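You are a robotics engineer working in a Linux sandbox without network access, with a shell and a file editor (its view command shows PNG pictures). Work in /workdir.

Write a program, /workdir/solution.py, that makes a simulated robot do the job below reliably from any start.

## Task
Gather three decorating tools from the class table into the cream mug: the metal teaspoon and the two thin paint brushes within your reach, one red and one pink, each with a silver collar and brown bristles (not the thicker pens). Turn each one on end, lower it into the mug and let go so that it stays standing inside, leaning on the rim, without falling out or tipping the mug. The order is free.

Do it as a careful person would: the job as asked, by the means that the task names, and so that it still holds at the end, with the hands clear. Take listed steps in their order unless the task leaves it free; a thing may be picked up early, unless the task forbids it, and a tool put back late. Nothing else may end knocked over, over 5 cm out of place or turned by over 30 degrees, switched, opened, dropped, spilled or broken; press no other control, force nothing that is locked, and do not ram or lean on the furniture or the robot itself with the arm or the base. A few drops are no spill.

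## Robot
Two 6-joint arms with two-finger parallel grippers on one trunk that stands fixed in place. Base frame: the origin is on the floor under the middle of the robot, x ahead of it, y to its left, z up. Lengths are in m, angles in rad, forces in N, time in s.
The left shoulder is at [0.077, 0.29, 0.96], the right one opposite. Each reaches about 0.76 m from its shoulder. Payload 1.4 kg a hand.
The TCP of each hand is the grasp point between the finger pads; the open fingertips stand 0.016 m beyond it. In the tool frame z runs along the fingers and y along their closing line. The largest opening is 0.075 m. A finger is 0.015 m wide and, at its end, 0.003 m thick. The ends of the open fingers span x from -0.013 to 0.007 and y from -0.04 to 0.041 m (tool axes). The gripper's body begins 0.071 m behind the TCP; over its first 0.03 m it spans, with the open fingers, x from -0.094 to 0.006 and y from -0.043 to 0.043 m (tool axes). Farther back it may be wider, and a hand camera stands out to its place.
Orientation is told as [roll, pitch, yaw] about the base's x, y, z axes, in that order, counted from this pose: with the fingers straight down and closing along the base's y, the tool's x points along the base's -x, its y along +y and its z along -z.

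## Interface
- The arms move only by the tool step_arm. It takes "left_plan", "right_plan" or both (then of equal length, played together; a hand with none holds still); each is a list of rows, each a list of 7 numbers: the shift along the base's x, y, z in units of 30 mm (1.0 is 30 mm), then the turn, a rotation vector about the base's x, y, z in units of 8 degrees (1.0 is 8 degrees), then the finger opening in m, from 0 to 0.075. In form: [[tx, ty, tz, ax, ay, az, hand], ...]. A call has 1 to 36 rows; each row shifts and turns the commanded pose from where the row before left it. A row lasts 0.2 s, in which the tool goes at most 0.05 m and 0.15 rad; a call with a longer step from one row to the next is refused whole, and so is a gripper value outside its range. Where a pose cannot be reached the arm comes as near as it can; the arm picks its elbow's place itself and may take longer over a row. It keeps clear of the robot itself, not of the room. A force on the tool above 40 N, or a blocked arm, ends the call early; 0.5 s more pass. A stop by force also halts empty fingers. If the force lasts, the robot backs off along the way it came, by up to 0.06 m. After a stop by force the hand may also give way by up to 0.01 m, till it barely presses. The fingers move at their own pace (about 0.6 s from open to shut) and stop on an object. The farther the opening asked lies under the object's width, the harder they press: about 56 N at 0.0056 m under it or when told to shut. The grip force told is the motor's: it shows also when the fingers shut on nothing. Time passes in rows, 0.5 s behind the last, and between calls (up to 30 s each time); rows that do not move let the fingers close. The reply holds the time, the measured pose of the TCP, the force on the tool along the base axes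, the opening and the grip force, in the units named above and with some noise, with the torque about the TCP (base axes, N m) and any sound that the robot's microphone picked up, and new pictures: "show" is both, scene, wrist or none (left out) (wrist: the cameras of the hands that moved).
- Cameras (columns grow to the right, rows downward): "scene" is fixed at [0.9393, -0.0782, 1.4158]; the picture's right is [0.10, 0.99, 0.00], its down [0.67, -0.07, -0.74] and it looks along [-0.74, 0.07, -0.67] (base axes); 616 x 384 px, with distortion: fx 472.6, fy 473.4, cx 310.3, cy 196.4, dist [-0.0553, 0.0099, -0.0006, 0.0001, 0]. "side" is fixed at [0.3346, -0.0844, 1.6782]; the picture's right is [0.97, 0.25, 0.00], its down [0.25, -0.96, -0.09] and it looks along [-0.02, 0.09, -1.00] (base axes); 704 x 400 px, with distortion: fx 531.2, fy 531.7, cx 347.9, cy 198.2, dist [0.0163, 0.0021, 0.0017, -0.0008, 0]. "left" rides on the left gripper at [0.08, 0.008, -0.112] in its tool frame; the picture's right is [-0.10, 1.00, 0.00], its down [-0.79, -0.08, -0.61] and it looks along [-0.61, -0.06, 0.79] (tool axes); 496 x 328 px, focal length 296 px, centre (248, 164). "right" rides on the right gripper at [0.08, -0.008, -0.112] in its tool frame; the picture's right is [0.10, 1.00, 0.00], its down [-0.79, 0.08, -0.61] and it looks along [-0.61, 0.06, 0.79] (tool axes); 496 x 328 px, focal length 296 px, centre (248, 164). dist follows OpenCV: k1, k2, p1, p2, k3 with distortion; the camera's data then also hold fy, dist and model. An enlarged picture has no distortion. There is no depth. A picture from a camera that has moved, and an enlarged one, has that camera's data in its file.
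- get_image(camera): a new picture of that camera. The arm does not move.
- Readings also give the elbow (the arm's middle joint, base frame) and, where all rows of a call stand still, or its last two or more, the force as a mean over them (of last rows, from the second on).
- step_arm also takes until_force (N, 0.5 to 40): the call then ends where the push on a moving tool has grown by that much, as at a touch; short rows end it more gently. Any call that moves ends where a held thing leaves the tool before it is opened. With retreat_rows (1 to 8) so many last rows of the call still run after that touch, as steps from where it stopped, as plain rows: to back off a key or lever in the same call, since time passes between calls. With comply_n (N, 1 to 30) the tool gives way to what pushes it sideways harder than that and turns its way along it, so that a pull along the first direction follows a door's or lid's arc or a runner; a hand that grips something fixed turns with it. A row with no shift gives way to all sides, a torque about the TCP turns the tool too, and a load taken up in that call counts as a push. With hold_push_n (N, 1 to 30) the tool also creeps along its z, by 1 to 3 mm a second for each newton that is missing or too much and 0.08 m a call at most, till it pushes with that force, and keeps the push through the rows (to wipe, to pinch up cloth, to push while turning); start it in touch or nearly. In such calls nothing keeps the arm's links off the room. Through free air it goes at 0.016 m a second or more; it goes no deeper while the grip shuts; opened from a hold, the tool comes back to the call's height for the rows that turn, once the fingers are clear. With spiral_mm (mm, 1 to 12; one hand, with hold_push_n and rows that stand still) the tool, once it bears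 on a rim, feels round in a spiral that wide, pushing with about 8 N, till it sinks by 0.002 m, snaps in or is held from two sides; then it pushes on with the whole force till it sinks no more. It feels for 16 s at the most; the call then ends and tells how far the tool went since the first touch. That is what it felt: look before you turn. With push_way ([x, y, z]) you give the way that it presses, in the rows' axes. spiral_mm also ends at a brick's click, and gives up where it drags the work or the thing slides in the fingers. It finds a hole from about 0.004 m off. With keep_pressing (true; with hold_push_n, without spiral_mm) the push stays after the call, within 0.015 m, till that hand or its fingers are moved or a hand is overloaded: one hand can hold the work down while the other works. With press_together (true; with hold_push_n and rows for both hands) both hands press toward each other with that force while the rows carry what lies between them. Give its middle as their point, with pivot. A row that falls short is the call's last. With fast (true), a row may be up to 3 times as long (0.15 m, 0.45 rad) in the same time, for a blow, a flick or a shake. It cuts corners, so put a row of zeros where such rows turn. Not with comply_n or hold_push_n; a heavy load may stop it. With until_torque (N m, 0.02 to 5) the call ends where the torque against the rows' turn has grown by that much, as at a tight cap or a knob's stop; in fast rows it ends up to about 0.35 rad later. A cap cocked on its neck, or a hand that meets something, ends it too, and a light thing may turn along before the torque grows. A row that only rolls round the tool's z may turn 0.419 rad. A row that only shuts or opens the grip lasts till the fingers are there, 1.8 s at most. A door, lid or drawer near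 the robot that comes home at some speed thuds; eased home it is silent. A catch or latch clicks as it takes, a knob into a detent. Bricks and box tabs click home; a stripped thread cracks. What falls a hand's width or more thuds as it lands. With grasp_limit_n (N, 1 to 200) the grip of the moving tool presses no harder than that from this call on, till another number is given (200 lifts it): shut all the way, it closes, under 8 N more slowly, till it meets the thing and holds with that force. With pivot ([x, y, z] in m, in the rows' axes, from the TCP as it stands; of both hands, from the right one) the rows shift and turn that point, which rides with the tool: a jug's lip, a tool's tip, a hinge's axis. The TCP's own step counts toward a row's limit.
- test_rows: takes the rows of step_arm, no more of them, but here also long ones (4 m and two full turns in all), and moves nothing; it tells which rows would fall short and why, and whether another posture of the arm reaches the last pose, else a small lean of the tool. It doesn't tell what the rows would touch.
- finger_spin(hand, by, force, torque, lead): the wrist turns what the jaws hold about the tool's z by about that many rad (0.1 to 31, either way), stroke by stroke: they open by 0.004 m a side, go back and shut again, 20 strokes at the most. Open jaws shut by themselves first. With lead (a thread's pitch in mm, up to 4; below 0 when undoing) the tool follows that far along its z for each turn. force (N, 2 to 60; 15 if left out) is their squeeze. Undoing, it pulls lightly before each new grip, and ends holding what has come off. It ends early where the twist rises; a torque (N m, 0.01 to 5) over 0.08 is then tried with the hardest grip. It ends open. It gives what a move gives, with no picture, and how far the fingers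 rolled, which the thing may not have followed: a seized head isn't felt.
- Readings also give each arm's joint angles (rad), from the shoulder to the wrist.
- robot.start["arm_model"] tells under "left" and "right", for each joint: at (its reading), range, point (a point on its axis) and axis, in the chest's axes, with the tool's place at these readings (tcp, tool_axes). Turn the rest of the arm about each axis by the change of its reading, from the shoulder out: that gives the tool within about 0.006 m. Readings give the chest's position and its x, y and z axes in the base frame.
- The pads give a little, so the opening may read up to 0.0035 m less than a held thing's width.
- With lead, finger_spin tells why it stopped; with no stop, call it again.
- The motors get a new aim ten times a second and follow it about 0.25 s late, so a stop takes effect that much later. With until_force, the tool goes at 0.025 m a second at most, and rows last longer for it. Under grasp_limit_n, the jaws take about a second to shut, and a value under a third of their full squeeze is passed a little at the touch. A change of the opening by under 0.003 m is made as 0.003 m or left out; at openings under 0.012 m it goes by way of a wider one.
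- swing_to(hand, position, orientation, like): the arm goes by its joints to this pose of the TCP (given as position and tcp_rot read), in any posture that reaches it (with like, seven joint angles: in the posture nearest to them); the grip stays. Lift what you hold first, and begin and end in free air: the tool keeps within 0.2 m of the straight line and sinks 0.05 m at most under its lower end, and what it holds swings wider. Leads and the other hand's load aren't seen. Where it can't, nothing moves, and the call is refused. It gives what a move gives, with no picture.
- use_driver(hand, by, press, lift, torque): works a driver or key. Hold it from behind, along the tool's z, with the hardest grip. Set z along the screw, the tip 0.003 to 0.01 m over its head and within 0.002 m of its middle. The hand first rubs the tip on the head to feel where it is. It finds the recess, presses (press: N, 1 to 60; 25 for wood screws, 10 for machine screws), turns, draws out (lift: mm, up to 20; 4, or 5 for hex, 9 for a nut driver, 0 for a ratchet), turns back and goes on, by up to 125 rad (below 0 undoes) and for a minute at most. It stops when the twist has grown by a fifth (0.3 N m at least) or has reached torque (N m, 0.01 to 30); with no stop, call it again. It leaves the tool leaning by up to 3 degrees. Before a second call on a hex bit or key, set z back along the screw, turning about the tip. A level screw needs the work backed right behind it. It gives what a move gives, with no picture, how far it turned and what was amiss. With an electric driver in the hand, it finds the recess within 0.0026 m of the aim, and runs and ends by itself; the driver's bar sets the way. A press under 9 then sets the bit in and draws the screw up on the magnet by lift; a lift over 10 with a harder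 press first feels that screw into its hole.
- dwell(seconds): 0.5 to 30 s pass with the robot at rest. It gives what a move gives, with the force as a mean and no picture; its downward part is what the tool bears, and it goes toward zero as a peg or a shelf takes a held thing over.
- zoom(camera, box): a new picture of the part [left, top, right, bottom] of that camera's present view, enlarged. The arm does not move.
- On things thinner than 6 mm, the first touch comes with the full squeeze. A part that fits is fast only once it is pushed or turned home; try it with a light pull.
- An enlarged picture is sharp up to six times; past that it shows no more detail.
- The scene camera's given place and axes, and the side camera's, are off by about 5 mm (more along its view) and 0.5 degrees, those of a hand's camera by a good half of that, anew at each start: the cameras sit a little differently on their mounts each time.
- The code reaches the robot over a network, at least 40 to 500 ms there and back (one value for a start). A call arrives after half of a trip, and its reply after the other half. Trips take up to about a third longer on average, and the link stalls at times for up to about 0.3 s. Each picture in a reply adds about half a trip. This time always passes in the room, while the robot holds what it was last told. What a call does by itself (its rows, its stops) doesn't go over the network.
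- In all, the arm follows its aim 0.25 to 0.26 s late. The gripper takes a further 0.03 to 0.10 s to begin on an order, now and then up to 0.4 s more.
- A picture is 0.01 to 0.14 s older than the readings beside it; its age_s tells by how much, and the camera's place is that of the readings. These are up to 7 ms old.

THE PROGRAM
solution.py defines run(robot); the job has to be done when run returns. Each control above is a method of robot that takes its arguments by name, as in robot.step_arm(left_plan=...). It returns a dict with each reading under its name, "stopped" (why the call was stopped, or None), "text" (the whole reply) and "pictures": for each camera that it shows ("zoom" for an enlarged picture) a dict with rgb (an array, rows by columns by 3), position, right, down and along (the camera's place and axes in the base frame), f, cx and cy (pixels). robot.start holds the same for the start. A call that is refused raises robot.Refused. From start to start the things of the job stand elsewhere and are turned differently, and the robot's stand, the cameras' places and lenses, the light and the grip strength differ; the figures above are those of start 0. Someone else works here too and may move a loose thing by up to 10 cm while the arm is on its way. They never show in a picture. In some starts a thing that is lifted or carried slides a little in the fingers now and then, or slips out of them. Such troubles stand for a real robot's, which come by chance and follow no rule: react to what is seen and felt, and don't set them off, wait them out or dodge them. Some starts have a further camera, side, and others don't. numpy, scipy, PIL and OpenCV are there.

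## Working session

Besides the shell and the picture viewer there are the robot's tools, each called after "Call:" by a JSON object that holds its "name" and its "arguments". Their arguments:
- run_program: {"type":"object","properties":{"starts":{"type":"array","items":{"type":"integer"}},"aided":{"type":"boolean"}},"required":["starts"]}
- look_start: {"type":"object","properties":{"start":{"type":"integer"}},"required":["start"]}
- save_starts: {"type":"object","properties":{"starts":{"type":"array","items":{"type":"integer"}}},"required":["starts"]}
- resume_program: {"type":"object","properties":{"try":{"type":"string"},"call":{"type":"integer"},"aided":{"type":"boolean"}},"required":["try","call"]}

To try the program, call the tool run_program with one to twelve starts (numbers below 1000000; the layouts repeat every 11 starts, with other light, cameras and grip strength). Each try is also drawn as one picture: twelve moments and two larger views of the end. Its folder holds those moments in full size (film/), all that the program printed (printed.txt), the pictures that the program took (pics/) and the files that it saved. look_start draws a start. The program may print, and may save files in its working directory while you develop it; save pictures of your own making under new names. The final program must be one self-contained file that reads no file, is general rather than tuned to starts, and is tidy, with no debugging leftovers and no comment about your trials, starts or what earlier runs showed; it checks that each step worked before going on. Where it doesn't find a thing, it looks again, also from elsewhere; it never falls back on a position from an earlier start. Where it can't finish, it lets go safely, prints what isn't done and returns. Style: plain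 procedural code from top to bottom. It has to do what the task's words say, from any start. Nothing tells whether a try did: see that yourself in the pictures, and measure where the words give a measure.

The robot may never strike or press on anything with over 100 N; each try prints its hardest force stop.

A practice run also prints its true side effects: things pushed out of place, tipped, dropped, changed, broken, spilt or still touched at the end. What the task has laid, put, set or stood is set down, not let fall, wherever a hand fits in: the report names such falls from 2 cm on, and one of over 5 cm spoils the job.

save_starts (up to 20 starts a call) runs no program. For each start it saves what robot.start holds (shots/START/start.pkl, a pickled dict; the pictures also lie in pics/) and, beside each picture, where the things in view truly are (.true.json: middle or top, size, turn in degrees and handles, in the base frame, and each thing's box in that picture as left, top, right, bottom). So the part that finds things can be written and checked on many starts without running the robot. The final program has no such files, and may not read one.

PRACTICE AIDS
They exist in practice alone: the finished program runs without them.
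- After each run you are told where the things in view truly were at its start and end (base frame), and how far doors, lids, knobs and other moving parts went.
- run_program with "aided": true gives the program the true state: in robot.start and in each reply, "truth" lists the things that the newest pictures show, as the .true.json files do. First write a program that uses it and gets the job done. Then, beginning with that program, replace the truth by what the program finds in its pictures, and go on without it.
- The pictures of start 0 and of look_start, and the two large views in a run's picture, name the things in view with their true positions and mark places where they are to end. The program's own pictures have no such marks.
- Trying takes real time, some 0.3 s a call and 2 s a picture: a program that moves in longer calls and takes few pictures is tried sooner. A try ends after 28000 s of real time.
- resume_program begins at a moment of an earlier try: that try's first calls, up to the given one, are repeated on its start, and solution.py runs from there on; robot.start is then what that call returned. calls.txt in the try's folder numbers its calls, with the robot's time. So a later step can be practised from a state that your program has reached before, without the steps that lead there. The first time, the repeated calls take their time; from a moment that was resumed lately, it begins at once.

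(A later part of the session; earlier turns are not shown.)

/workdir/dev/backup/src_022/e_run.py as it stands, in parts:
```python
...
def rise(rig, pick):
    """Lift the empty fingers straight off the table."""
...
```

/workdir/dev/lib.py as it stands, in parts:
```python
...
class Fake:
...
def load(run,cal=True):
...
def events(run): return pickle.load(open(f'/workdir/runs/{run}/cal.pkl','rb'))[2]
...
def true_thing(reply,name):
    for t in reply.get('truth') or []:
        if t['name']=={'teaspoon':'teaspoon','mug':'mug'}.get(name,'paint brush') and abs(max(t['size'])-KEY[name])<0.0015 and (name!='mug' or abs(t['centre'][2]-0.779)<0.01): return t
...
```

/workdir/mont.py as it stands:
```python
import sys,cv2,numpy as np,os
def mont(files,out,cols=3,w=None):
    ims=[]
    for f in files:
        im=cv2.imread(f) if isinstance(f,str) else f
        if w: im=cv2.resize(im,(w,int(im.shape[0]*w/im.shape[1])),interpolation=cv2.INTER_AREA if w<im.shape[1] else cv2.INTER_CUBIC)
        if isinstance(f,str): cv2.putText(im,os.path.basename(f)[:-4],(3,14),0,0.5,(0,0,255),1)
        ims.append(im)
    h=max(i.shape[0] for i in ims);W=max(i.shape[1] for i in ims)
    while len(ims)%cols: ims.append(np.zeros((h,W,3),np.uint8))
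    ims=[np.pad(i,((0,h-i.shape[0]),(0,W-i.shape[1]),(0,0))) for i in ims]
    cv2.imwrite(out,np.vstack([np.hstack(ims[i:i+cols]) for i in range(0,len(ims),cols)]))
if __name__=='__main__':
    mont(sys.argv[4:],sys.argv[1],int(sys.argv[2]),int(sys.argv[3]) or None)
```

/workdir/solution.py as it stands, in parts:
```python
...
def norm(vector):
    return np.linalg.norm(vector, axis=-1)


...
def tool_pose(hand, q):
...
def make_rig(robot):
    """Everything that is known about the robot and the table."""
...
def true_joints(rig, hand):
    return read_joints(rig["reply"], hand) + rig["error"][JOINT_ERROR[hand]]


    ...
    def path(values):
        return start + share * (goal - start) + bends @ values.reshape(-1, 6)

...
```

Call:
{"name": "run_program", "arguments": {"starts": [3000,3001,3002,3003,3004,3005,3006,3007,3008,3009,3010,3011], "aided": false}}

```text
start 3000: the program ran to its end; ended at 345 s after 179 calls; force stops 0; side effects: none; picture: runs/036_start3000/film.png
truly, at the start (base frame, m): paint brush middle [0.262, 0.193, 0.733], turned 60.0 degrees; desk mug top [0.417, -0.061, 0.739], turned 134.0 degrees; paint brush middle [0.37, 0.17, 0.733], turned -177.0 degrees; teaspoon middle [0.575, -0.1, 0.739], turned 65.0 degrees; mug middle [0.405, -0.048, 0.779], turned 134.0 degrees; dusting pouch middle [0.335, 0.353, 0.78], turned 125.0 degrees; fluted pastry cutter middle [0.391, 0.312, 0.748], turned 45.0 degrees; large round pastry cutter middle [0.469, 0.266, 0.745], turned 45.0 degrees; cornflour pot middle [0.335, 0.353, 0.749], turned 45.0 degrees; work mat middle [0.537, -0.066, 0.731], turned 45.0 degrees; buttercream tub lid middle [0.467, 0.424, 0.772], turned 145.0 degrees; glass ramekin middle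 [0.557, 0.303, 0.749], turned 45.0 degrees; white paper sheet middle [0.142, 0.323, 0.73], its own corners [[0.17, 0.166, 0.73], [0.3, 0.304, 0.73], [0.115, 0.48, 0.73], [-0.015, 0.342, 0.73]], 100% lying open; buttercream tub middle [0.467, 0.424, 0.751], turned 145.0 degrees; plain cupcake middle [0.257, 0.462, 0.763], turned -68.0 degrees; dusting pouch middle [0.617, 0.152, 0.774], turned 85.0 degrees
truly, at the end (base frame, m): paint brush middle [0.435, -0.066, 0.805], turned -21.0 degrees; desk mug top [0.419, -0.062, 0.739], turned 135.0 degrees; paint brush middle [0.416, -0.073, 0.795], turned 124.0 degrees; teaspoon middle [0.442, -0.075, 0.805], turned 147.0 degrees; cupcake box lid middle [0.266, 0.518, 0.793], turned to -0.0 degrees (shut 0.0, open 125.0); plain cupcake middle [0.259, 0.574, 0.763], turned -145.0 degrees; plain cupcake middle [0.202, 0.519, 0.763], turned 138.0 degrees; cupcake box middle [0.258, 0.518, 0.765], turned 44.0 degrees; plain cupcake middle [0.314, 0.517, 0.763], turned 9.0 degrees; plain cupcake middle [0.257, 0.462, 0.763], turned -68.0 degrees; large mint fondant bag middle [0.011, 0.677, 0.74], turned 135.0 degrees; dusting pouch middle [0.335, 0.353, 0.78], turned 125.0 degrees; wooden rolling pin middle [0.001, 0.473, 0.743], turned 49.0 degrees; gel pen middle [0.463, 0.605, 0.735], turned 37.0 degrees; bottle photo prop middle [0.306, 0.82, 0.732], turned 41.0 degrees
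truly, parts that move: cupcake box lid turns from 0 (shut) to 125 (open) degrees: -0 at the start, -0 to -0 on the way, -0 at the end
The teaspoon and both brushes stand in the mug.

start 3001: the program ran to its end; ended at 342 s after 172 calls; force stops 0; side effects: none; picture: runs/036_start3001/film.png
truly, at the start (base frame, m): paint brush middle [0.492, 0.172, 0.733], turned -28.0 degrees; desk mug top [0.521, -0.108, 0.739], turned 3.0 degrees; paint brush middle [0.585, 0.023, 0.733], turned -161.0 degrees; teaspoon middle [0.627, -0.235, 0.739], turned 88.0 degrees; mug middle [0.539, -0.107, 0.779], turned 3.0 degrees; work mat middle [0.583, -0.176, 0.731], turned 0.0 degrees; white paper sheet middle [0.579, 0.378, 0.73], its own corners [[0.487, 0.248, 0.73], [0.677, 0.253, 0.73], [0.671, 0.508, 0.73], [0.481, 0.503, 0.73]], 100% lying open; wooden rolling pin middle [0.585, 0.584, 0.743], turned 4.0 degrees; mobile phone middle [0.556, 0.662, 0.734], turned 4.0 degrees
truly, at the end (base frame, m): paint brush middle [0.521, -0.096, 0.803], turned -89.0 degrees; desk mug top [0.522, -0.109, 0.739], turned 3.0 degrees; paint brush middle [0.527, -0.101, 0.795], turned 91.0 degrees; teaspoon middle [0.506, -0.091, 0.805], turned 144.0 degrees
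truly, parts that move: plain cupcake box lid turns from 0 (shut) to 125 (open) degrees: 143.2 at the start, 143.2 to 143.2 on the way, 143.2 at the end; cupcake box lid turns from 0 (shut) to 125 (open) degrees: -0 at the start, -0 to -0 on the way, -0 at the end
The teaspoon: it had to be laid down nearer first.
The teaspoon and both brushes stand in the mug.

start 3002: the program ran to its end; ended at 311 s after 174 calls; force stops 0; side effects: none; picture: runs/036_start3002/film.png
truly, at the start (base frame, m): paint brush middle [0.412, 0.157, 0.733], turned 178.0 degrees; desk mug top [0.376, -0.188, 0.739], turned 118.0 degrees; paint brush middle [0.424, -0.008, 0.733], turned 32.0 degrees; teaspoon middle [0.485, -0.291, 0.739], turned 84.0 degrees; mug middle [0.368, -0.172, 0.779], turned 118.0 degrees; work mat middle [0.433, -0.226, 0.731], turned 0.0 degrees; white paper sheet middle [0.429, 0.328, 0.73], its own corners [[0.337, 0.198, 0.73], [0.527, 0.203, 0.73], [0.521, 0.458, 0.73], [0.331, 0.453, 0.73]], 100% lying open; dusting pouch middle [0.587, 0.213, 0.78], turned 80.0 degrees; fluted pastry cutter middle [0.597, 0.144, 0.748], turned 0.0 degrees; cornflour pot middle [0.587, 0.213, 0.749], turned 0.0 degrees; large round pastry cutter middle [0.62, 0.057, 0.745], turned 0.0 degrees; wooden rolling pin middle [0.56, -0.229, 0.743], turned 80.0 degrees; plain cupcake middle [0.608, 0.345, 0.763], turned -113.0 degrees; dusting pouch middle [0.644, -0.128, 0.774], turned 40.0 degrees
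truly, at the end (base frame, m): paint brush middle [0.36, -0.19, 0.804], turned -140.0 degrees; desk mug top [0.375, -0.187, 0.739], turned 117.0 degrees; paint brush middle [0.382, -0.189, 0.794], turned 162.0 degrees; teaspoon middle [0.384, -0.206, 0.802], turned 118.0 degrees; mobile phone middle [0.406, 0.612, 0.734], turned 4.0 degrees; wooden rolling pin middle [0.435, 0.534, 0.743], turned 4.0 degrees; mobile phone middle [0.399, 0.752, 0.734], turned -1.0 degrees
truly, parts that move: cupcake box lid turns from 0 (shut) to 125 (open) degrees: -0 at the start, -0 to -0 on the way, -0 at the end
The teaspoon and both brushes stand in the mug.

start 3003: the program ran to its end; ended at 287 s after 159 calls; force stops 0; side effects: none; picture: runs/036_start3003/film.png
truly, at the start (base frame, m): paint brush middle [0.29, 0.136, 0.733], turned 59.0 degrees; desk mug top [0.428, -0.025, 0.739], turned 20.0 degrees; paint brush middle [0.397, 0.128, 0.733], turned 47.0 degrees; teaspoon middle [0.532, -0.138, 0.739], turned 7.0 degrees; mug middle [0.445, -0.019, 0.779], turned 20.0 degrees; fluted pastry cutter middle [0.391, 0.312, 0.748], turned 45.0 degrees; dusting pouch middle [0.335, 0.353, 0.78], turned 125.0 degrees; large round pastry cutter middle [0.469, 0.266, 0.745], turned 45.0 degrees; cornflour pot middle [0.335, 0.353, 0.749], turned 45.0 degrees; work mat middle [0.537, -0.066, 0.731], turned 45.0 degrees; glass ramekin middle [0.557, 0.303, 0.749], turned 45.0 degrees; buttercream tub lid middle [0.467, 0.424, 0.772], turned 145.0 degrees; dusting pouch middle [0.617, 0.152, 0.774], turned 85.0 degrees; buttercream tub middle [0.467, 0.424, 0.751], turned 145.0 degrees; white paper sheet middle [0.142, 0.323, 0.73],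 its own corners [[0.17, 0.166, 0.73], [0.3, 0.304, 0.73], [0.115, 0.48, 0.73], [-0.015, 0.342, 0.73]], 100% lying open; cornflour pot middle [0.617, 0.152, 0.749], turned 45.0 degrees
truly, at the end (base frame, m): paint brush middle [0.426, -0.009, 0.803], turned 76.0 degrees; desk mug top [0.428, -0.024, 0.739], turned 21.0 degrees; paint brush middle [0.43, -0.031, 0.794], turned -81.0 degrees; teaspoon middle [0.447, -0.035, 0.803], turned 152.0 degrees; cupcake box lid middle [0.266, 0.518, 0.793], turned to -0.0 degrees (shut 0.0, open 125.0); plain cupcake middle [0.259, 0.574, 0.763], turned -145.0 degrees; plain cupcake middle [0.202, 0.519, 0.763], turned 138.0 degrees; cupcake box middle [0.258, 0.518, 0.765], turned 44.0 degrees; plain cupcake middle [0.314, 0.517, 0.763], turned 9.0 degrees; plain cupcake middle [0.257, 0.462, 0.763], turned -68.0 degrees; large mint fondant bag middle [0.011, 0.677, 0.74], turned 135.0 degrees; dusting pouch middle [0.335, 0.353, 0.78], turned 125.0 degrees; wooden rolling pin middle [0.001, 0.473, 0.743], turned 49.0 degrees; gel pen middle [0.463, 0.605, 0.735], turned 37.0 degrees; bottle photo prop middle [0.306, 0.82, 0.732], turned 41.0 degrees; cornflour pot middle [0.335, 0.353, 0.749], turned 45.0 degrees
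truly, parts that move: cupcake box lid turns from 0 (shut) to 125 (open) degrees: -0 at the start, -0 to -0 on the way, -0 at the end
The teaspoon and both brushes stand in the mug.

start 3004: the program ran to its end; ended at 320 s after 184 calls; force stops 0; side effects: none; picture: runs/036_start3004/film.png
truly, at the start (base frame, m): paint brush middle [0.306, 0.213, 0.733], turned 7.0 degrees; desk mug top [0.346, -0.035, 0.738], turned 122.0 degrees; paint brush middle [0.409, 0.127, 0.733], turned -107.0 degrees; teaspoon middle [0.517, -0.127, 0.739], turned 119.0 degrees; fluted pastry cutter middle [0.391, 0.312, 0.748], turned 45.0 degrees; dusting pouch middle [0.335, 0.353, 0.78], turned 125.0 degrees; large round pastry cutter middle [0.469, 0.266, 0.745], turned 45.0 degrees; mug middle [0.335, -0.018, 0.778], turned 122.0 degrees; cornflour pot middle [0.335, 0.353, 0.749], turned 45.0 degrees; glass ramekin middle [0.557, 0.303, 0.749], turned 45.0 degrees; dusting pouch middle [0.617, 0.152, 0.774], turned 85.0 degrees; buttercream tub lid middle [0.467, 0.424, 0.772], turned 145.0 degrees; cornflour pot middle [0.617, 0.152, 0.749], turned 45.0 degrees; white paper sheet middle [0.142, 0.323, 0.73], its own corners [[0.17, 0.166, 0.73], [0.3, 0.304, 0.73], [0.115, 0.48, 0.73], [-0.015, 0.342, 0.73]], 100% lying open; buttercream tub middle [0.467, 0.424, 0.751], turned 145.0 degrees; crumpled cling film middle [0.557, 0.403, 0.74], turned 65.0 degrees
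truly, at the end (base frame, m): paint brush middle [0.361, -0.033, 0.804], turned -37.0 degrees; desk mug top [0.346, -0.035, 0.738], turned 122.0 degrees; paint brush middle [0.339, -0.045, 0.794], turned 115.0 degrees; teaspoon middle [0.337, -0.016, 0.8], turned -52.0 degrees; cupcake box lid middle [0.266, 0.518, 0.793], turned to -0.0 degrees (shut 0.0, open 125.0); plain cupcake middle [0.259, 0.574, 0.763], turned -145.0 degrees; plain cupcake middle [0.202, 0.519, 0.763], turned 138.0 degrees; cupcake box middle [0.258, 0.518, 0.765], turned 44.0 degrees; plain cupcake middle [0.314, 0.517, 0.763], turned 9.0 degrees; large mint fondant bag middle [0.011, 0.677, 0.74], turned 135.0 degrees; wooden rolling pin middle [0.001, 0.473, 0.743], turned 49.0 degrees; dusting pouch middle [0.335, 0.353, 0.78], turned 125.0 degrees; dusting pouch middle [-0.018, 0.842, 0.776], turned 165.0 degrees; bottle photo prop middle [0.306, 0.82, 0.732], turned 41.0 degrees
truly, parts that move: cupcake box lid turns from 0 (shut) to 125 (open) degrees: -0 at the start, -0 to -0 on the way, -0 at the end
The teaspoon: it no longer lay where it had been seen.
The teaspoon: it lay just out of reach.
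The teaspoon and both brushes stand in the mug.

start 3005: the program ran to its end; ended at 290 s after 181 calls; force stops 0; side effects: none; picture: runs/036_start3005/film.png
truly, at the start (base frame, m): paint brush middle [0.64, 0.139, 0.733], turned 89.0 degrees; desk mug top [0.448, 0.021, 0.739], turned -45.0 degrees; paint brush middle [0.535, 0.17, 0.733], turned -156.0 degrees; teaspoon middle [0.346, -0.149, 0.739], turned -173.0 degrees; work mat middle [0.429, -0.113, 0.731], turned -45.0 degrees; mug middle [0.461, 0.009, 0.779], turned -45.0 degrees; wooden rolling pin middle [0.517, -0.205, 0.743], turned 35.0 degrees; yellow fondant bag middle [0.55, -0.294, 0.74], turned -43.0 degrees; dusting pouch middle [0.647, -0.192, 0.774], turned -5.0 degrees; cornflour pot middle [0.647, -0.192, 0.749], turned -45.0 degrees; plain cupcake box lid middle [0.375, -0.577, 0.862], turned to 143.2 degrees (shut 0.0, open 125.0)
truly, at the end (base frame, m): paint brush middle [0.434, 0.02, 0.803], turned -134.0 degrees; desk mug top [0.449, 0.024, 0.739], turned -45.0 degrees; paint brush middle [0.456, 0.029, 0.795], turned 25.0 degrees; teaspoon middle [0.471, 0.029, 0.804], turned -168.0 degrees; plain cupcake box lid middle [0.375, -0.577, 0.862], turned to 143.2 degrees (shut 0.0, open 125.0); plain cupcake middle [0.346, -0.689, 0.763], turned -45.0 degrees; plain cupcake middle [0.348, -0.768, 0.763], turned 109.0 degrees; plain cupcake box middle [0.387, -0.728, 0.765], turned 2.0 degrees; plain cupcake middle [0.425, -0.687, 0.763], turned 32.0 degrees
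truly, parts that move: plain cupcake box lid turns from 0 (shut) to 125 (open) degrees: 143.2 at the start, 143.2 to 143.2 on the way, 143.2 at the end; cupcake box lid turns from 0 (shut) to 125 (open) degrees: -0 at the start, -0 to -0 on the way, -0 at the end
The teaspoon and both brushes stand in the mug.

start 3006: the program ran to its end; ended at 268 s after 162 calls; force stops 0; side effects: brush does not stay where it was left; picture: runs/036_start3006/film.png
truly, at the start (base frame, m): paint brush middle [0.515, 0.319, 0.733], turned 16.0 degrees; desk mug top [0.504, 0.002, 0.739], turned -91.0 degrees; paint brush middle [0.522, 0.15, 0.733], turned -166.0 degrees; teaspoon middle [0.581, -0.177, 0.739], turned -172.0 degrees; mug middle [0.504, -0.016, 0.779], turned -91.0 degrees; work mat middle [0.583, -0.076, 0.731], turned 0.0 degrees; white paper sheet middle [0.579, 0.478, 0.73], its own corners [[0.487, 0.348, 0.73], [0.677, 0.353, 0.73], [0.671, 0.608, 0.73], [0.481, 0.603, 0.73]], 100% lying open
truly, at the end (base frame, m): paint brush middle [0.478, -0.002, 0.811], turned -18.0 degrees; desk mug top [0.504, 0.002, 0.739], turned -90.0 degrees; paint brush middle [0.505, 0.013, 0.795], turned 45.0 degrees; teaspoon middle [0.523, -0.015, 0.805], turned -68.0 degrees
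truly, parts that move: cupcake box lid turns from 0 (shut) to 125 (open) degrees: -0 at the start, -0 to -0 on the way, -0 at the end; plain cupcake box lid turns from 0 (shut) to 125 (open) degrees: 143.2 at the start, 143.2 to 143.2 on the way, 143.2 at the end
The teaspoon and both brushes stand in the mug.

start 3007: the program ran to its end; ended at 307 s after 174 calls; force stops 0; side effects: none; picture: runs/036_start3007/film.png
truly, at the start (base frame, m): paint brush middle [0.298, 0.215, 0.733], turned 13.0 degrees; paint brush middle [0.372, 0.072, 0.733], turned 51.0 degrees; teaspoon middle [0.523, -0.142, 0.739], turned -66.0 degrees; mug middle [0.433, -0.026, 0.779], turned 70.0 degrees; dusting pouch middle [0.335, 0.353, 0.78], turned 125.0 degrees; fluted pastry cutter middle [0.391, 0.312, 0.748], turned 45.0 degrees; cornflour pot middle [0.335, 0.353, 0.749], turned 45.0 degrees; large round pastry cutter middle [0.469, 0.266, 0.745], turned 45.0 degrees; work mat middle [0.537, -0.066, 0.731], turned 45.0 degrees; white paper sheet middle [0.142, 0.323, 0.73], its own corners [[0.17, 0.166, 0.73], [0.3, 0.304, 0.73], [0.115, 0.48, 0.73], [-0.015, 0.342, 0.73]], 100% lying open; buttercream tub lid middle [0.467, 0.424, 0.772], turned 145.0 degrees; dusting pouch middle [0.617, 0.152, 0.774], turned 85.0 degrees; glass ramekin middle [0.557, 0.303, 0.749], turned 45.0 degrees; buttercream tub middle [0.467, 0.424, 0.751], turned 145.0 degrees; cornflour pot middle [0.617, 0.152, 0.749], turned 45.0 degrees; cupcake box lid middle [0.266, 0.518, 0.793], turned to -0.0 degrees (shut 0.0, open 125.0)
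truly, at the end (base frame, m): paint brush middle [0.438, -0.055, 0.804], turned -27.0 degrees; paint brush middle [0.422, -0.038, 0.794], turned -34.0 degrees; teaspoon middle [0.43, -0.017, 0.805], turned 76.0 degrees; cupcake box lid middle [0.266, 0.518, 0.793], turned to -0.0 degrees (shut 0.0, open 125.0); plain cupcake middle [0.259, 0.574, 0.763], turned -145.0 degrees; plain cupcake middle [0.202, 0.519, 0.763], turned 138.0 degrees; cupcake box middle [0.258, 0.518, 0.765], turned 44.0 degrees; wooden rolling pin middle [0.001, 0.473, 0.743], turned 49.0 degrees; dusting pouch middle [0.335, 0.353, 0.78], turned 125.0 degrees
truly, parts that move: cupcake box lid turns from 0 (shut) to 125 (open) degrees: -0 at the start, -0 to -0 on the way, -0 at the end
The teaspoon and both brushes stand in the mug.

start 3008: the program ran to its end; ended at 307 s after 159 calls; force stops 0; side effects: none; picture: runs/036_start3008/film.png
truly, at the start (base frame, m): paint brush middle [0.339, 0.177, 0.733], turned 56.0 degrees; desk mug top [0.531, -0.014, 0.739], turned -118.0 degrees; paint brush middle [0.475, 0.175, 0.733], turned -70.0 degrees; teaspoon middle [0.646, -0.147, 0.739], turned -175.0 degrees; dusting pouch middle [0.406, 0.353, 0.78], turned 125.0 degrees; fluted pastry cutter middle [0.462, 0.312, 0.748], turned 45.0 degrees; cornflour pot middle [0.406, 0.353, 0.749], turned 45.0 degrees; large round pastry cutter middle [0.54, 0.266, 0.745], turned 45.0 degrees; mug middle [0.523, -0.029, 0.779], turned -118.0 degrees; white paper sheet middle [0.213, 0.323, 0.73], its own corners [[0.24, 0.166, 0.73], [0.371, 0.304, 0.73], [0.186, 0.48, 0.73], [0.055, 0.342, 0.73]], 100% lying open; plain cupcake middle [0.328, 0.462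, 0.763], turned -68.0 degrees; buttercream tub lid middle [0.538, 0.424, 0.772], turned 145.0 degrees; glass ramekin middle [0.628, 0.303, 0.749], turned 45.0 degrees; dusting pouch middle [0.687, 0.152, 0.774], turned 85.0 degrees; work mat middle [0.608, -0.066, 0.731], turned 45.0 degrees; buttercream tub middle [0.538, 0.424, 0.751], turned 145.0 degrees
truly, at the end (base frame, m): paint brush middle [0.529, 0.003, 0.803], turned 74.0 degrees; desk mug top [0.532, -0.011, 0.739], turned -117.0 degrees; paint brush middle [0.531, -0.019, 0.794], turned 88.0 degrees; teaspoon middle [0.556, -0.012, 0.805], turned 13.0 degrees; cupcake box lid middle [0.337, 0.518, 0.793], turned to -0.0 degrees (shut 0.0, open 125.0); plain cupcake middle [0.273, 0.519, 0.763], turned 138.0 degrees; plain cupcake middle [0.33, 0.574, 0.763], turned -145.0 degrees; cupcake box middle [0.329, 0.518, 0.765], turned 44.0 degrees; plain cupcake middle [0.328, 0.462, 0.763], turned -68.0 degrees; plain cupcake middle [0.385, 0.517, 0.763], turned 9.0 degrees; wooden rolling pin middle [0.072, 0.473, 0.743], turned 49.0 degrees; mobile phone middle [-0.005, 0.508, 0.734], turned 49.0 degrees
truly, parts that move: cupcake box lid turns from 0 (shut) to 125 (open) degrees: -0 at the start, -0 to -0 on the way, -0 at the end
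The teaspoon and both brushes stand in the mug.

start 3009: the program ran to its end; ended at 376 s after 227 calls; force stops 0; side effects: none; picture: runs/036_start3009/film.png
truly, at the start (base frame, m): paint brush middle [0.47, 0.178, 0.733], turned 14.0 degrees; desk mug top [0.454, -0.161, 0.739], turned 146.0 degrees; paint brush middle [0.527, 0.034, 0.733], turned 40.0 degrees; teaspoon middle [0.454, -0.271, 0.739], turned 164.0 degrees; mug middle [0.439, -0.151, 0.779], turned 146.0 degrees; work mat middle [0.483, -0.176, 0.731], turned 0.0 degrees; white paper sheet middle [0.479, 0.378, 0.73], its own corners [[0.387, 0.248, 0.73], [0.577, 0.253, 0.73], [0.571, 0.508, 0.73], [0.381, 0.503, 0.73]], 100% lying open; wooden rolling pin middle [0.485, 0.584, 0.743], turned 4.0 degrees; mobile phone middle [0.456, 0.662, 0.734], turned 4.0 degrees; wooden rolling pin middle [0.61, -0.179, 0.743], turned 80.0 degrees; plain cupcake middle [0.66, 0.474, 0.763], turned 93.0 degrees; plain cupcake middle [0.658, 0.395, 0.763], turned -113.0 degrees; dusting pouch middle [0.637, 0.263, 0.78], turned 80.0 degrees
truly, at the end (base frame, m): paint brush middle [0.44, -0.132, 0.812], turned -39.0 degrees; desk mug top [0.452, -0.157, 0.739], turned 146.0 degrees; paint brush middle [0.461, -0.156, 0.794], turned 167.0 degrees; teaspoon middle [0.465, -0.179, 0.804], turned 111.0 degrees
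truly, parts that move: plain cupcake box lid turns from 0 (shut) to 125 (open) degrees: 143.2 at the start, 143.2 to 143.2 on the way, 143.2 at the end
The teaspoon: it no longer lay where it had been seen.
The teaspoon: it had to be laid down nearer first.
The teaspoon and both brushes stand in the mug.

start 3010: the program ran to its end; ended at 358 s after 177 calls; force stops 0; side effects: none; picture: runs/036_start3010/film.png
truly, at the start (base frame, m): paint brush middle [0.556, 0.253, 0.733], turned 173.0 degrees; desk mug top [0.525, -0.045, 0.739], turned -106.0 degrees; paint brush middle [0.531, 0.138, 0.733], turned 44.0 degrees; teaspoon middle [0.564, -0.322, 0.738], turned -79.0 degrees; mug middle [0.52, -0.062, 0.779], turned -106.0 degrees; wooden rolling pin middle [0.585, 0.634, 0.743], turned 4.0 degrees; white paper sheet middle [0.579, 0.428, 0.73], its own corners [[0.487, 0.298, 0.73], [0.677, 0.303, 0.73], [0.671, 0.558, 0.73], [0.481, 0.553, 0.73]], 100% lying open; mobile phone middle [0.556, 0.712, 0.734], turned 4.0 degrees; work mat middle [0.583, -0.126, 0.731], turned 0.0 degrees; mobile phone middle [0.549, 0.852, 0.734], turned -1.0 degrees
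truly, at the end (base frame, m): paint brush middle [0.514, -0.034, 0.803], turned 155.0 degrees; desk mug top [0.525, -0.045, 0.739], turned -106.0 degrees; paint brush middle [0.52, -0.053, 0.794], turned 92.0 degrees; teaspoon middle [0.539, -0.056, 0.8], turned 155.0 degrees
truly, parts that move: plain cupcake box lid turns from 0 (shut) to 125 (open) degrees: 143.2 at the start, 143.2 to 143.2 on the way, 143.2 at the end; cupcake box lid turns from 0 (shut) to 125 (open) degrees: -0 at the start, -0 to -0 on the way, -0 at the end
The pink brush: it no longer lay where it had been seen.
The teaspoon and both brushes stand in the mug.

start 3011: the program ran to its end; ended at 346 s after 175 calls; force stops 0; side effects: none; picture: runs/036_start3011/film.png
truly, at the start (base frame, m): paint brush middle [0.262, 0.193, 0.733], turned 60.0 degrees; desk mug top [0.417, -0.061, 0.739], turned 134.0 degrees; paint brush middle [0.37, 0.17, 0.733], turned -177.0 degrees; teaspoon middle [0.575, -0.1, 0.739], turned 65.0 degrees; mug middle [0.405, -0.048, 0.779], turned 134.0 degrees; dusting pouch middle [0.335, 0.353, 0.78], turned 125.0 degrees; fluted pastry cutter middle [0.391, 0.312, 0.748], turned 45.0 degrees; cornflour pot middle [0.335, 0.353, 0.749], turned 45.0 degrees; large round pastry cutter middle [0.469, 0.266, 0.745], turned 45.0 degrees; buttercream tub lid middle [0.467, 0.424, 0.772], turned 145.0 degrees; work mat middle [0.537, -0.066, 0.731], turned 45.0 degrees; white paper sheet middle [0.142, 0.323, 0.73], its own corners [[0.17, 0.166, 0.73], [0.3, 0.304, 0.73], [0.115, 0.48, 0.73], [-0.015, 0.342, 0.73]], 100% lying open; plain cupcake middle [0.257, 0.462, 0.763], turned -68.0 degrees; buttercream tub middle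 [0.467, 0.424, 0.751], turned 145.0 degrees; glass ramekin middle [0.557, 0.303, 0.749], turned 45.0 degrees; cupcake box lid middle [0.266, 0.518, 0.793], turned to -0.0 degrees (shut 0.0, open 125.0)
truly, at the end (base frame, m): paint brush middle [0.41, -0.047, 0.803], turned 92.0 degrees; desk mug top [0.418, -0.061, 0.739], turned 134.0 degrees; paint brush middle [0.424, -0.066, 0.794], turned 136.0 degrees; teaspoon middle [0.442, -0.068, 0.804], turned 140.0 degrees; cupcake box lid middle [0.266, 0.518, 0.793], turned to -0.0 degrees (shut 0.0, open 125.0); plain cupcake middle [0.259, 0.574, 0.763], turned -145.0 degrees; plain cupcake middle [0.202, 0.519, 0.763], turned 138.0 degrees; cupcake box middle [0.258, 0.518, 0.765], turned 44.0 degrees; plain cupcake middle [0.314, 0.517, 0.763], turned 9.0 degrees; plain cupcake middle [0.257, 0.462, 0.763], turned -68.0 degrees; large mint fondant bag middle [0.011, 0.677, 0.74], turned 135.0 degrees; dusting pouch middle [0.335, 0.353, 0.78], turned 125.0 degrees; wooden rolling pin middle [0.001, 0.473, 0.743], turned 49.0 degrees; gel pen middle [0.463, 0.605, 0.735], turned 37.0 degrees
truly, parts that move: cupcake box lid turns from 0 (shut) to 125 (open) degrees: -0 at the start, -0 to -0 on the way, -0 at the end
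The teaspoon: it no longer lay where it had been seen.
The teaspoon and both brushes stand in the mug.
```

```bash
cd /workdir; ls runs/036_start3006 runs/036_start3006/film; tail -22 runs/036_start3006/calls.txt | tr '\n' ';'; ls runs/036_start3006/pics | grep png | tail -18 | tr '\n' ' '; S=300 python3 mz.py 036_start3006 172 260 0.1; grep -l "does not stay" runs/*/*.txt | head
```

```text
runs/036_start3006:
calls.txt
film
film.png
pics
printed.txt
solution.py

runs/036_start3006/film:
00_0s.png
01_22s.png
02_36s.png
03_54s.png
04_76s.png
05_88s.png
06_109s.png
07_124s.png
08_155s.png
09_191s.png
10_227s.png
11_268s.png
141 244.2 s zoom;142 244.4 s zoom;143 248.4 s step_arm;144 249.3 s step_arm;145 249.4 s zoom;146 249.6 s zoom;147 252.5 s step_arm;148 253.3 s step_arm;149 253.4 s zoom;150 253.6 s zoom;151 255.2 s step_arm;152 257.0 s step_arm;153 258.9 s step_arm;154 260.4 s step_arm;155 261.2 s step_arm;156 267.1 s step_arm;157 267.2 s zoom;158 267.4 s zoom;159 267.6 s zoom;160 267.8 s zoom;161 267.9 s zoom;162 268.1 s zoom;144_zoom.png 147_left.png 150_left.png 163_zoom.png 164_zoom.png 168_zoom.png 169_zoom.png 172_zoom.png 173_zoom.png 176_zoom.png 177_zoom.png 183_left.png 185_zoom.png 186_zoom.png 187_zoom.png 188_zoom.png 189_zoom.png 190_zoom.png 
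```

View /workdir/v/m.png

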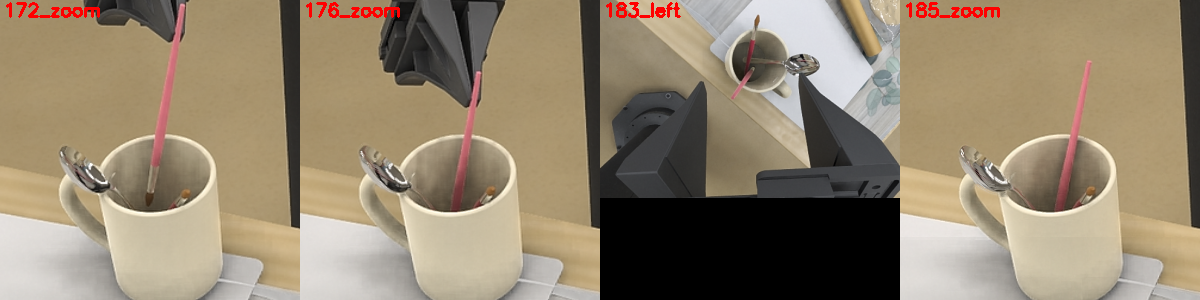

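```bash
cd /workdir && cat > dev/watch.py <<'E'
def run(robot):
    last = None
    for wait in [0.5] * 8 + [2] * 8 + [5] * 6:
        now = robot.dwell(seconds=wait)["time"]
        reply = robot.get_image(camera="scene")
        things = [(max(t["size"]), t["centre"], t["yaw"], t.get("tilt")) for t in reply["truth"]
                  if t["name"] in ("paint brush", "teaspoon")]
        changed = [t for t in things if last is None or t not in last]
        if changed:
            print(round(now, 1), changed)
        last = things
    print("end", round(now, 1))
E
cp dev/watch.py solution.py
```

```text
(no output)
```

Call:
{"name": "resume_program", "arguments": {"try": "036_start3006", "call": 152, "aided": true}}

```text
start 3006: the program ran to its end; ended at 325 s after 44 calls; force stops 0; side effects: none; picture: runs/037_start3006/film.png
truly, at the start (base frame, m): paint brush middle [0.515, 0.319, 0.733], turned 16.0 degrees; desk mug top [0.504, 0.002, 0.739], turned -91.0 degrees; paint brush middle [0.522, 0.15, 0.733], turned -166.0 degrees; teaspoon middle [0.581, -0.177, 0.739], turned -172.0 degrees; mug middle [0.504, -0.016, 0.779], turned -91.0 degrees; work mat middle [0.583, -0.076, 0.731], turned 0.0 degrees; white paper sheet middle [0.579, 0.478, 0.73], its own corners [[0.487, 0.348, 0.73], [0.677, 0.353, 0.73], [0.671, 0.608, 0.73], [0.481, 0.603, 0.73]], 100% lying open
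truly, at the end (base frame, m): paint brush middle [0.491, 0.009, 0.802], turned -44.0 degrees; desk mug top [0.504, 0.002, 0.739], turned -90.0 degrees; paint brush middle [0.505, 0.013, 0.795], turned 45.0 degrees; teaspoon middle [0.521, -0.016, 0.805], turned -62.0 degrees; mug middle [0.504, -0.016, 0.779], turned -90.0 degrees; work mat middle [0.584, -0.076, 0.731], turned 0.0 degrees; wooden rolling pin middle [0.71, -0.079, 0.743], turned 80.0 degrees; dusting pouch middle [0.794, 0.022, 0.774], turned 40.0 degrees; cornflour pot middle [0.794, 0.022, 0.749], turned 0.0 degrees; yellow fondant bag middle [0.797, -0.119, 0.74], turned 2.0 degrees; large round pastry cutter middle [0.77, 0.207, 0.745], turned 0.0 degrees
truly, parts that move: cupcake box lid turns from 0 (shut) to 125 (open) degrees: -0 at the start, -0 to -0 on the way, -0 at the end; plain cupcake box lid turns from 0 (shut) to 125 (open) degrees: 143.2 at the start, 143.2 to 143.2 on the way, 143.2 at the end
258.1 [(0.156, [0.478, -0.002, 0.811], -18.0, 104), (0.136, [0.505, 0.013, 0.795], 45.0, 54), (0.14, [0.521, -0.016, 0.805], -63.0, 58)]
259.4 [(0.14, [0.523, -0.015, 0.805], -68.0, 59)]
260.7 [(0.14, [0.522, -0.015, 0.805], -66.0, 59)]
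262.0 [(0.14, [0.521, -0.016, 0.805], -60.0, 58)]
263.3 [(0.14, [0.521, -0.016, 0.805], -59.0, 58)]
264.6 [(0.14, [0.522, -0.015, 0.805], -64.0, 59)]
265.9 [(0.14, [0.523, -0.015, 0.805], -69.0, 59)]
267.2 [(0.14, [0.522, -0.015, 0.805], -65.0, 59)]
272.8 [(0.156, [0.478, -0.002, 0.811], -19.0, 104), (0.14, [0.521, -0.016, 0.805], -60.0, 58)]
275.6 [(0.156, [0.478, -0.001, 0.811], -19.0, 104), (0.14, [0.523, -0.015, 0.805], -69.0, 59)]
278.4 [(0.156, [0.491, 0.009, 0.802], -44.0, 89), (0.14, [0.522, -0.015, 0.805], -64.0, 59)]
281.2 [(0.14, [0.521, -0.016, 0.805], -60.0, 58)]
284.0 [(0.14, [0.522, -0.015, 0.805], -66.0, 59)]
286.8 [(0.14, [0.521, -0.016, 0.805], -62.0, 58)]
289.6 [(0.14, [0.521, -0.016, 0.805], -63.0, 58)]
295.4 [(0.14, [0.521, -0.016, 0.805], -61.0, 58)]
301.2 [(0.14, [0.522, -0.015, 0.805], -67.0, 59)]
307.0 [(0.14, [0.521, -0.016, 0.805], -60.0, 58)]
312.8 [(0.14, [0.522, -0.015, 0.805], -65.0, 59)]
318.5 [(0.14, [0.522, -0.015, 0.805], -64.0, 59)]
324.3 [(0.14, [0.521, -0.016, 0.805], -61.0, 58)]
end 324.3
```

```bash
cd /workdir && cp dev/backup/solution_036.py solution.py
cat > t78.py <<'E'
# foot offset (against the lean) at release vs. the final true stance
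exec(open('dev/lib.py').read())
def job(run):
    log=pickle.load(open(f'runs/{run}/log.pkl','rb'));E=events(run);rig=make_rig(Fake(log[0][2]));out=[];grip={};watch={}
    for k,e in enumerate(E):
        if e['tag']=='entry': grip[e['name']]=e['found'][0] if e['found'][1]>.2 else e['grip']
        if e['tag']=='watch' and 'name' in e: watch[e['name']]=e
    for name,e in watch.items():
        if name not in grip: continue
        j=e['call']
        while log[j][0]=='zoom': j-=1
        rig['reply']=log[j][2];rig['error']=e['error'];p,R=tool_pose(e['hand'],true_joints(rig,e['hand']));g=grip[name];foot=p+R@g['foot']-e['mug'];rise=R@g['rise']
        T=[t for n,kw,r in log[e['call']+3:] for t in [true_thing(r,name)] if t]
        if not T: continue
        fit=[x['found'] for x in E if x['tag']=='stand' and x['name']==name][-1]
        out.append((run,name,g['by_head'],-1000*foot[:2]@rise[:2]/norm(rise[:2]),np.degrees(np.arccos(rise[2])),T[0]['centre'][2],T[-1]['centre'][2],np.degrees(np.arccos(fit[0]['rise'][2])),not E[-1]['standing']['teaspoon']['by_head']))
    return out
if __name__=='__main__':
  from multiprocessing import Pool
  R=sum(Pool(2).map(job,sorted(os.path.basename(p) for a in sys.argv[1:] for p in glob.glob('runs/%s*'%a) if os.path.exists(p+'/cal.pkl'))),[])
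  flat={'pink brush':.8055,'red brush':.797,'teaspoon':.8065}
  for name in flat:
    for bh in(True,False):
      X=[r for r in R if r[1]==name and r[2]==bh]
      print(name,'head up' if bh else 'head down',len(X),' '.join('[%d,%d):%d/%d'%(lo,hi,sum(r[6]>flat[name] for r in X if lo<=r[3]<hi),sum(lo<=r[3]<hi for r in X)) for lo,hi in((-40,0),(0,8),(8,14),(14,20),(20,50))),'late',sum(abs(r[5]-r[6])>.002 for r in X),
            '| fit lean steep',np.sort([r[7] for r in X if r[6]>flat[name]]).round().astype(int),'settled pct',np.percentile([r[7] for r in X if r[6]<=flat[name]] or [0],[0,10,50]).round())
  print([(r[0][:3]+'_'+r[0][9:],r[1][:4],int(r[2]),round(r[3]),round(r[4]),r[6],int(r[8])) for r in R if r[6]>flat[r[1]]])
E
python3 t78.py 020 021 022 023 026 027 030 033
```

```text
pink brush head up 40 [-40,0):1/6 [0,8):3/6 [8,14):1/14 [14,20):1/11 [20,50):0/3 late 0 | fit lean steep [14 20 29 30 32 33] settled pct [13. 22. 34.]
pink brush head down 24 [-40,0):0/0 [0,8):5/8 [8,14):5/6 [14,20):1/9 [20,50):0/1 late 0 | fit lean steep [15 18 21 21 24 24 24 25 26 27 31] settled pct [ 2. 29. 36.]
red brush head up 23 [-40,0):0/0 [0,8):0/0 [8,14):1/8 [14,20):0/12 [20,50):0/3 late 0 | fit lean steep [19] settled pct [13. 28. 36.]
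red brush head down 41 [-40,0):0/0 [0,8):2/2 [8,14):0/7 [14,20):3/23 [20,50):0/9 late 1 | fit lean steep [19 26 27 28 36] settled pct [19. 32. 37.]
teaspoon head up 29 [-40,0):0/2 [0,8):1/22 [8,14):0/5 [14,20):0/0 [20,50):0/0 late 3 | fit lean steep [30] settled pct [10. 21. 29.]
teaspoon head down 35 [-40,0):0/0 [0,8):0/12 [8,14):0/20 [14,20):0/2 [20,50):0/1 late 3 | fit lean steep [] settled pct [10. 18. 22.]
[('020_38', 'red ', 0, 4, 13, 0.801, 0), ('020_49', 'pink', 1, 6, 15, 0.806, 0), ('020_52', 'red ', 0, 16, 18, 0.801, 0), ('021_53', 'red ', 1, 14, 12, 0.802, 0), ('021_53', 'pink', 0, 13, 11, 0.808, 0), ('021_56', 'red ', 0, 15, 21, 0.8, 0), ('021_58', 'pink', 0, 3, 11, 0.811, 0), ('022_56', 'red ', 0, 16, 20, 0.799, 0), ('022_61', 'pink', 0, 4, 17, 0.812, 1), ('022_62', 'pink', 1, 5, 15, 0.808, 1), ('023_111', 'teas', 1, 3, 4, 0.809, 0), ('023_131', 'pink', 0, 1, 12, 0.815, 1), ('023_61', 'red ', 0, 7, 17, 0.8, 0), ('023_7', 'pink', 1, 12, 17, 0.807, 1), ('026_977', 'pink', 0, 9, 17, 0.811, 0), ('027_73', 'pink', 1, 3, 11, 0.815, 1), ('030_2000', 'pink', 0, 12, 17, 0.811, 1), ('030_53', 'pink', 0, 3, 17, 0.813, 1), ('030_61', 'pink', 0, 11, 15, 0.813, 0), ('030_64', 'pink', 0, 14, 19, 0.81, 1), ('030_69', 'pink', 0, 2, 11, 0.814, 0), ('030_70', 'pink', 1, -1, 15, 0.806, 1), ('033_108085', 'pink', 1, 15, 11, 0.806, 1), ('033_330087', 'pink', 0, 10, 20, 0.811, 1)]
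```

```bash
cd /workdir; cat > dev/watch.py <<'E'
import math
def run(robot):
    last, first = None, robot.start["time"]
    for wait in [0.5] + [10] * 24:
        now = robot.dwell(seconds=wait)["time"]
        reply = robot.get_image(camera="scene")
        things = [t["centre"] for t in reply["truth"] if t["name"] == "paint brush"]
        if last is None or len(things) != len(last) or max(math.dist(a, b) for a, b in zip(things, last)) > 0.0025:
            print(round(now - first), things)
            last = things
    print("end", round(now - first))
E
cp dev/watch.py solution.py; for r in 031_start2020 032_start31001 032_start64037 032_start97073 036_start3009; do echo $r $(tail -1 runs/$r/calls.txt); done
```

```text
031_start2020 174 335.5 s zoom
032_start31001 177 297.0 s zoom
032_start64037 176 277.1 s zoom
032_start97073 220 316.2 s zoom
036_start3009 227 375.9 s zoom
```

Call:
{"name": "resume_program", "arguments": {"try": "036_start3009", "call": 227, "aided": true}}

```text
start 3009: the program ran to its end; ended at 641 s after 50 calls; force stops 0; side effects: none; picture: runs/038_start3009/film.png
truly, at the start (base frame, m): paint brush middle [0.47, 0.178, 0.733], turned 14.0 degrees; desk mug top [0.454, -0.161, 0.739], turned 146.0 degrees; paint brush middle [0.527, 0.034, 0.733], turned 40.0 degrees; teaspoon middle [0.454, -0.271, 0.739], turned 164.0 degrees; mug middle [0.439, -0.151, 0.779], turned 146.0 degrees; work mat middle [0.483, -0.176, 0.731], turned 0.0 degrees; white paper sheet middle [0.479, 0.378, 0.73], its own corners [[0.387, 0.248, 0.73], [0.577, 0.253, 0.73], [0.571, 0.508, 0.73], [0.381, 0.503, 0.73]], 100% lying open; wooden rolling pin middle [0.485, 0.584, 0.743], turned 4.0 degrees; mobile phone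 middle [0.456, 0.662, 0.734], turned 4.0 degrees; wooden rolling pin middle [0.61, -0.179, 0.743], turned 80.0 degrees; plain cupcake middle [0.66, 0.474, 0.763], turned 93.0 degrees; plain cupcake middle [0.658, 0.395, 0.763], turned -113.0 degrees; dusting pouch middle [0.637, 0.263, 0.78], turned 80.0 degrees
truly, at the end (base frame, m): paint brush middle [0.44, -0.132, 0.812], turned -39.0 degrees; desk mug top [0.452, -0.157, 0.739], turned 146.0 degrees; paint brush middle [0.461, -0.156, 0.794], turned 167.0 degrees; teaspoon middle [0.465, -0.179, 0.804], turned 111.0 degrees
truly, parts that move: plain cupcake box lid turns from 0 (shut) to 125 (open) degrees: 143.2 at the start, 143.2 to 143.2 on the way, 143.2 at the end
1 [[0.44, -0.132, 0.812], [0.461, -0.156, 0.794]]
end 265
```

Call:
{"name": "resume_program", "arguments": {"try": "032_start31001", "call": 177, "aided": true}}

```text
start 31001: the program ran to its end; ended at 562 s after 50 calls; force stops 0; side effects: none; picture: runs/039_start31001/film.png
truly, at the start (base frame, m): paint brush middle [0.515, 0.319, 0.733], turned 16.0 degrees; desk mug top [0.504, 0.002, 0.739], turned -91.0 degrees; paint brush middle [0.522, 0.15, 0.733], turned -166.0 degrees; teaspoon middle [0.581, -0.177, 0.739], turned -172.0 degrees; mug middle [0.504, -0.016, 0.779], turned -91.0 degrees; work mat middle [0.583, -0.076, 0.731], turned 0.0 degrees; white paper sheet middle [0.579, 0.478, 0.73], its own corners [[0.487, 0.348, 0.73], [0.677, 0.353, 0.73], [0.671, 0.608, 0.73], [0.481, 0.603, 0.73]], 100% lying open
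truly, at the end (base frame, m): paint brush middle [0.514, 0.027, 0.81], turned -84.0 degrees; desk mug top [0.505, 0.003, 0.739], turned -90.0 degrees; paint brush middle [0.495, -0.001, 0.795], turned -115.0 degrees; teaspoon middle [0.513, -0.02, 0.804], turned -43.0 degrees
truly, parts that move: plain cupcake box lid turns from 0 (shut) to 125 (open) degrees: 143.2 at the start, 143.2 to 143.2 on the way, 143.2 at the end; cupcake box lid turns from 0 (shut) to 125 (open) degrees: -0 at the start, -0 to -0 on the way, -0 at the end
1 [[0.514, 0.027, 0.81], [0.495, -0.001, 0.795]]
end 264
```

Call:
{"name": "resume_program", "arguments": {"try": "032_start97073", "call": 220, "aided": true}}

```text
start 97073: the program ran to its end; ended at 574 s after 50 calls; force stops 0; side effects: none; picture: runs/040_start97073/film.png
truly, at the start (base frame, m): paint brush middle [0.492, 0.172, 0.733], turned -28.0 degrees; desk mug top [0.521, -0.108, 0.739], turned 3.0 degrees; paint brush middle [0.585, 0.023, 0.733], turned -161.0 degrees; teaspoon middle [0.627, -0.235, 0.739], turned 88.0 degrees; mug middle [0.539, -0.107, 0.779], turned 3.0 degrees; work mat middle [0.583, -0.176, 0.731], turned 0.0 degrees; wooden rolling pin middle [0.71, -0.179, 0.743], turned 80.0 degrees; white paper sheet middle [0.579, 0.378, 0.73], its own corners [[0.487, 0.248, 0.73], [0.677, 0.253, 0.73], [0.671, 0.508, 0.73], [0.481, 0.503, 0.73]], 100% lying open; wooden rolling pin middle [0.585, 0.584, 0.743], turned 4.0 degrees; mobile phone middle [0.556, 0.662, 0.734], turned 4.0 degrees; yellow fondant bag middle [0.797, -0.219, 0.74], turned 2.0 degrees; dusting pouch middle [0.794, -0.078, 0.774], turned 40.0 degrees
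truly, at the end (base frame, m): paint brush middle [0.493, -0.096, 0.813], turned -35.0 degrees; desk mug top [0.52, -0.106, 0.739], turned 3.0 degrees; paint brush middle [0.515, -0.099, 0.795], turned 102.0 degrees; teaspoon middle [0.516, -0.082, 0.804], turned -97.0 degrees
truly, parts that move: plain cupcake box lid turns from 0 (shut) to 125 (open) degrees: 143.2 at the start, 143.2 to 143.2 on the way, 143.2 at the end; cupcake box lid turns from 0 (shut) to 125 (open) degrees: -0 at the start, -0 to -0 on the way, -0 at the end
1 [[0.493, -0.096, 0.813], [0.515, -0.099, 0.795]]
end 257
```

```bash
cd /workdir && cp dev/backup/solution_036.py solution.py; cat t65.py
```

```text
# real layouts, earlier tools leaning in random directions: plan the next tool and report true clearances. t65.py N seed [old]
exec(open('dev/lib.py').read())
if len(sys.argv)>3:
    for f in sorted(glob.glob('dev/backup/src_028/*.py')): exec(open(f).read())
from multiprocessing import Pool
cv2.setNumThreads(1)
K={'teaspoon':'spoon','red brush':'red','pink brush':'pink'}
def gap(rig,places,axes,o): return 1000*gap_to_hand(places,np.array([axes]*len(places)),o,standing_points(rig,MUG_RIM)).min()
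def pick_gap(rig,p):
    pos,ax,g=pick_pose(p);h=hover_place(p,ax)
    return gap(rig,np.vstack([np.linspace(pos+0.04*UP,h,12),np.linspace(pos,pos+0.09*UP,10)]),ax,g['open'])
def job(s):
    rig=load('006_start%d'%s)[0];out=[];rng=np.random.default_rng(s+100*SEED);L=layout(s);rig['mug']=np.r_[L['mug'][0][:2],TABLE];rig['handle']=true_handle(s)
    for i in range(N):
        rig['standing']={};a0=2*np.pi*(i+rng.uniform())/N
        for name in LENGTH:
            c,u,_=L[K[name]];ln=LENGTH[name];tail=np.r_[(c-u*ln/2)[:2],LYING_HEIGHT[name]]
            if name=='teaspoon':
                if i==0:
                    p=plan_pick(rig,name,dict(tail=tail,way=u,up=UP),[]);bh='laid' in p or p['by_head']
                t=np.array([a0]);f,r=leaning((-0.025 if bh else -0.005)*heading(t)[:,:2],t,0.037 if bh else 0.031);rig['standing'][name]=dict(foot=f[0],rise=r[0],by_head=bh,seen=True);continue
            p=plan_pick(rig,name,dict(tail=tail,way=u,up=UP),[]);tag='L%d %s a%.0f'%(s,name[:4],np.degrees(a0));case=(s,name,tail,u,rig['mug'],dict(rig['standing']))
            if p is None: out.append(('none',tag,99,99,99,case));break
            kind='direct';g1=pick_gap(rig,p)
            if 'laid' in p:
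                g1=min(g1,pick_gap(rig,dict(p,**p['laid'])));p=plan_pick(rig,name,dict(p['laid'],up=UP),[]);kind='shift'
                if not p or 'laid' in p: out.append(('shift-bad',tag,g1,99,99,case));break
                g1=min(g1,pick_gap(rig,p))
            g=pick_pose(p)[2];c2,axes,sh=plan_release(rig,p['hand'],name,g)
            pl=insertion(rig,g,axes[None],sh,np.linspace(MUG_FLOOR+DROP,MUG_RIM+0.03,12))[0][:,0];back=pl[0]+0.015*UP-0.03*axes[:,2]
            g2=gap(rig,np.vstack([pl,np.linspace(pl[0],back,4),np.linspace(back,back+0.065*UP,5)]),axes,g['open'])
            out.append((kind,tag+' %s %s t%.0f'%(p['hand'][0],p['hold'],np.degrees(p['tilt'])),g1,g2,c2,case))
            rs=axes@g['rise'];t=np.arctan2(rs[1:2],rs[:1])+rng.normal(0,0.35);f,rr=leaning(-0.03*heading(t)[:,:2],t,0.031);rig['standing'][name]={'foot':f[0],'rise':rr[0],'by_head':p['by_head'],'seen':True}
    return out
N=int(sys.argv[1]);SEED=int(sys.argv[2])
R=sum(Pool(2).map(job,range(11),1),[]);pickle.dump(R,open('dev/t65.pkl','wb'))
import collections;print(collections.Counter(r[0] for r in R))
f=lambda L:' | '.join('%s %s p%.0f r%.0f c%.0f'%r[:5] for r in L)
print('bad',f([r for r in R if r[0] in('none','shift-bad')]));print('shift',f([r for r in R if r[0]=='shift']))
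print('pick',f(sorted(R,key=lambda r:r[2])[:8]));print('rel',f(sorted(R,key=lambda r:r[3])[:8]));print('cost',f(sorted([r for r in R if r[4]<99],key=lambda r:-r[4])[:6]))
```

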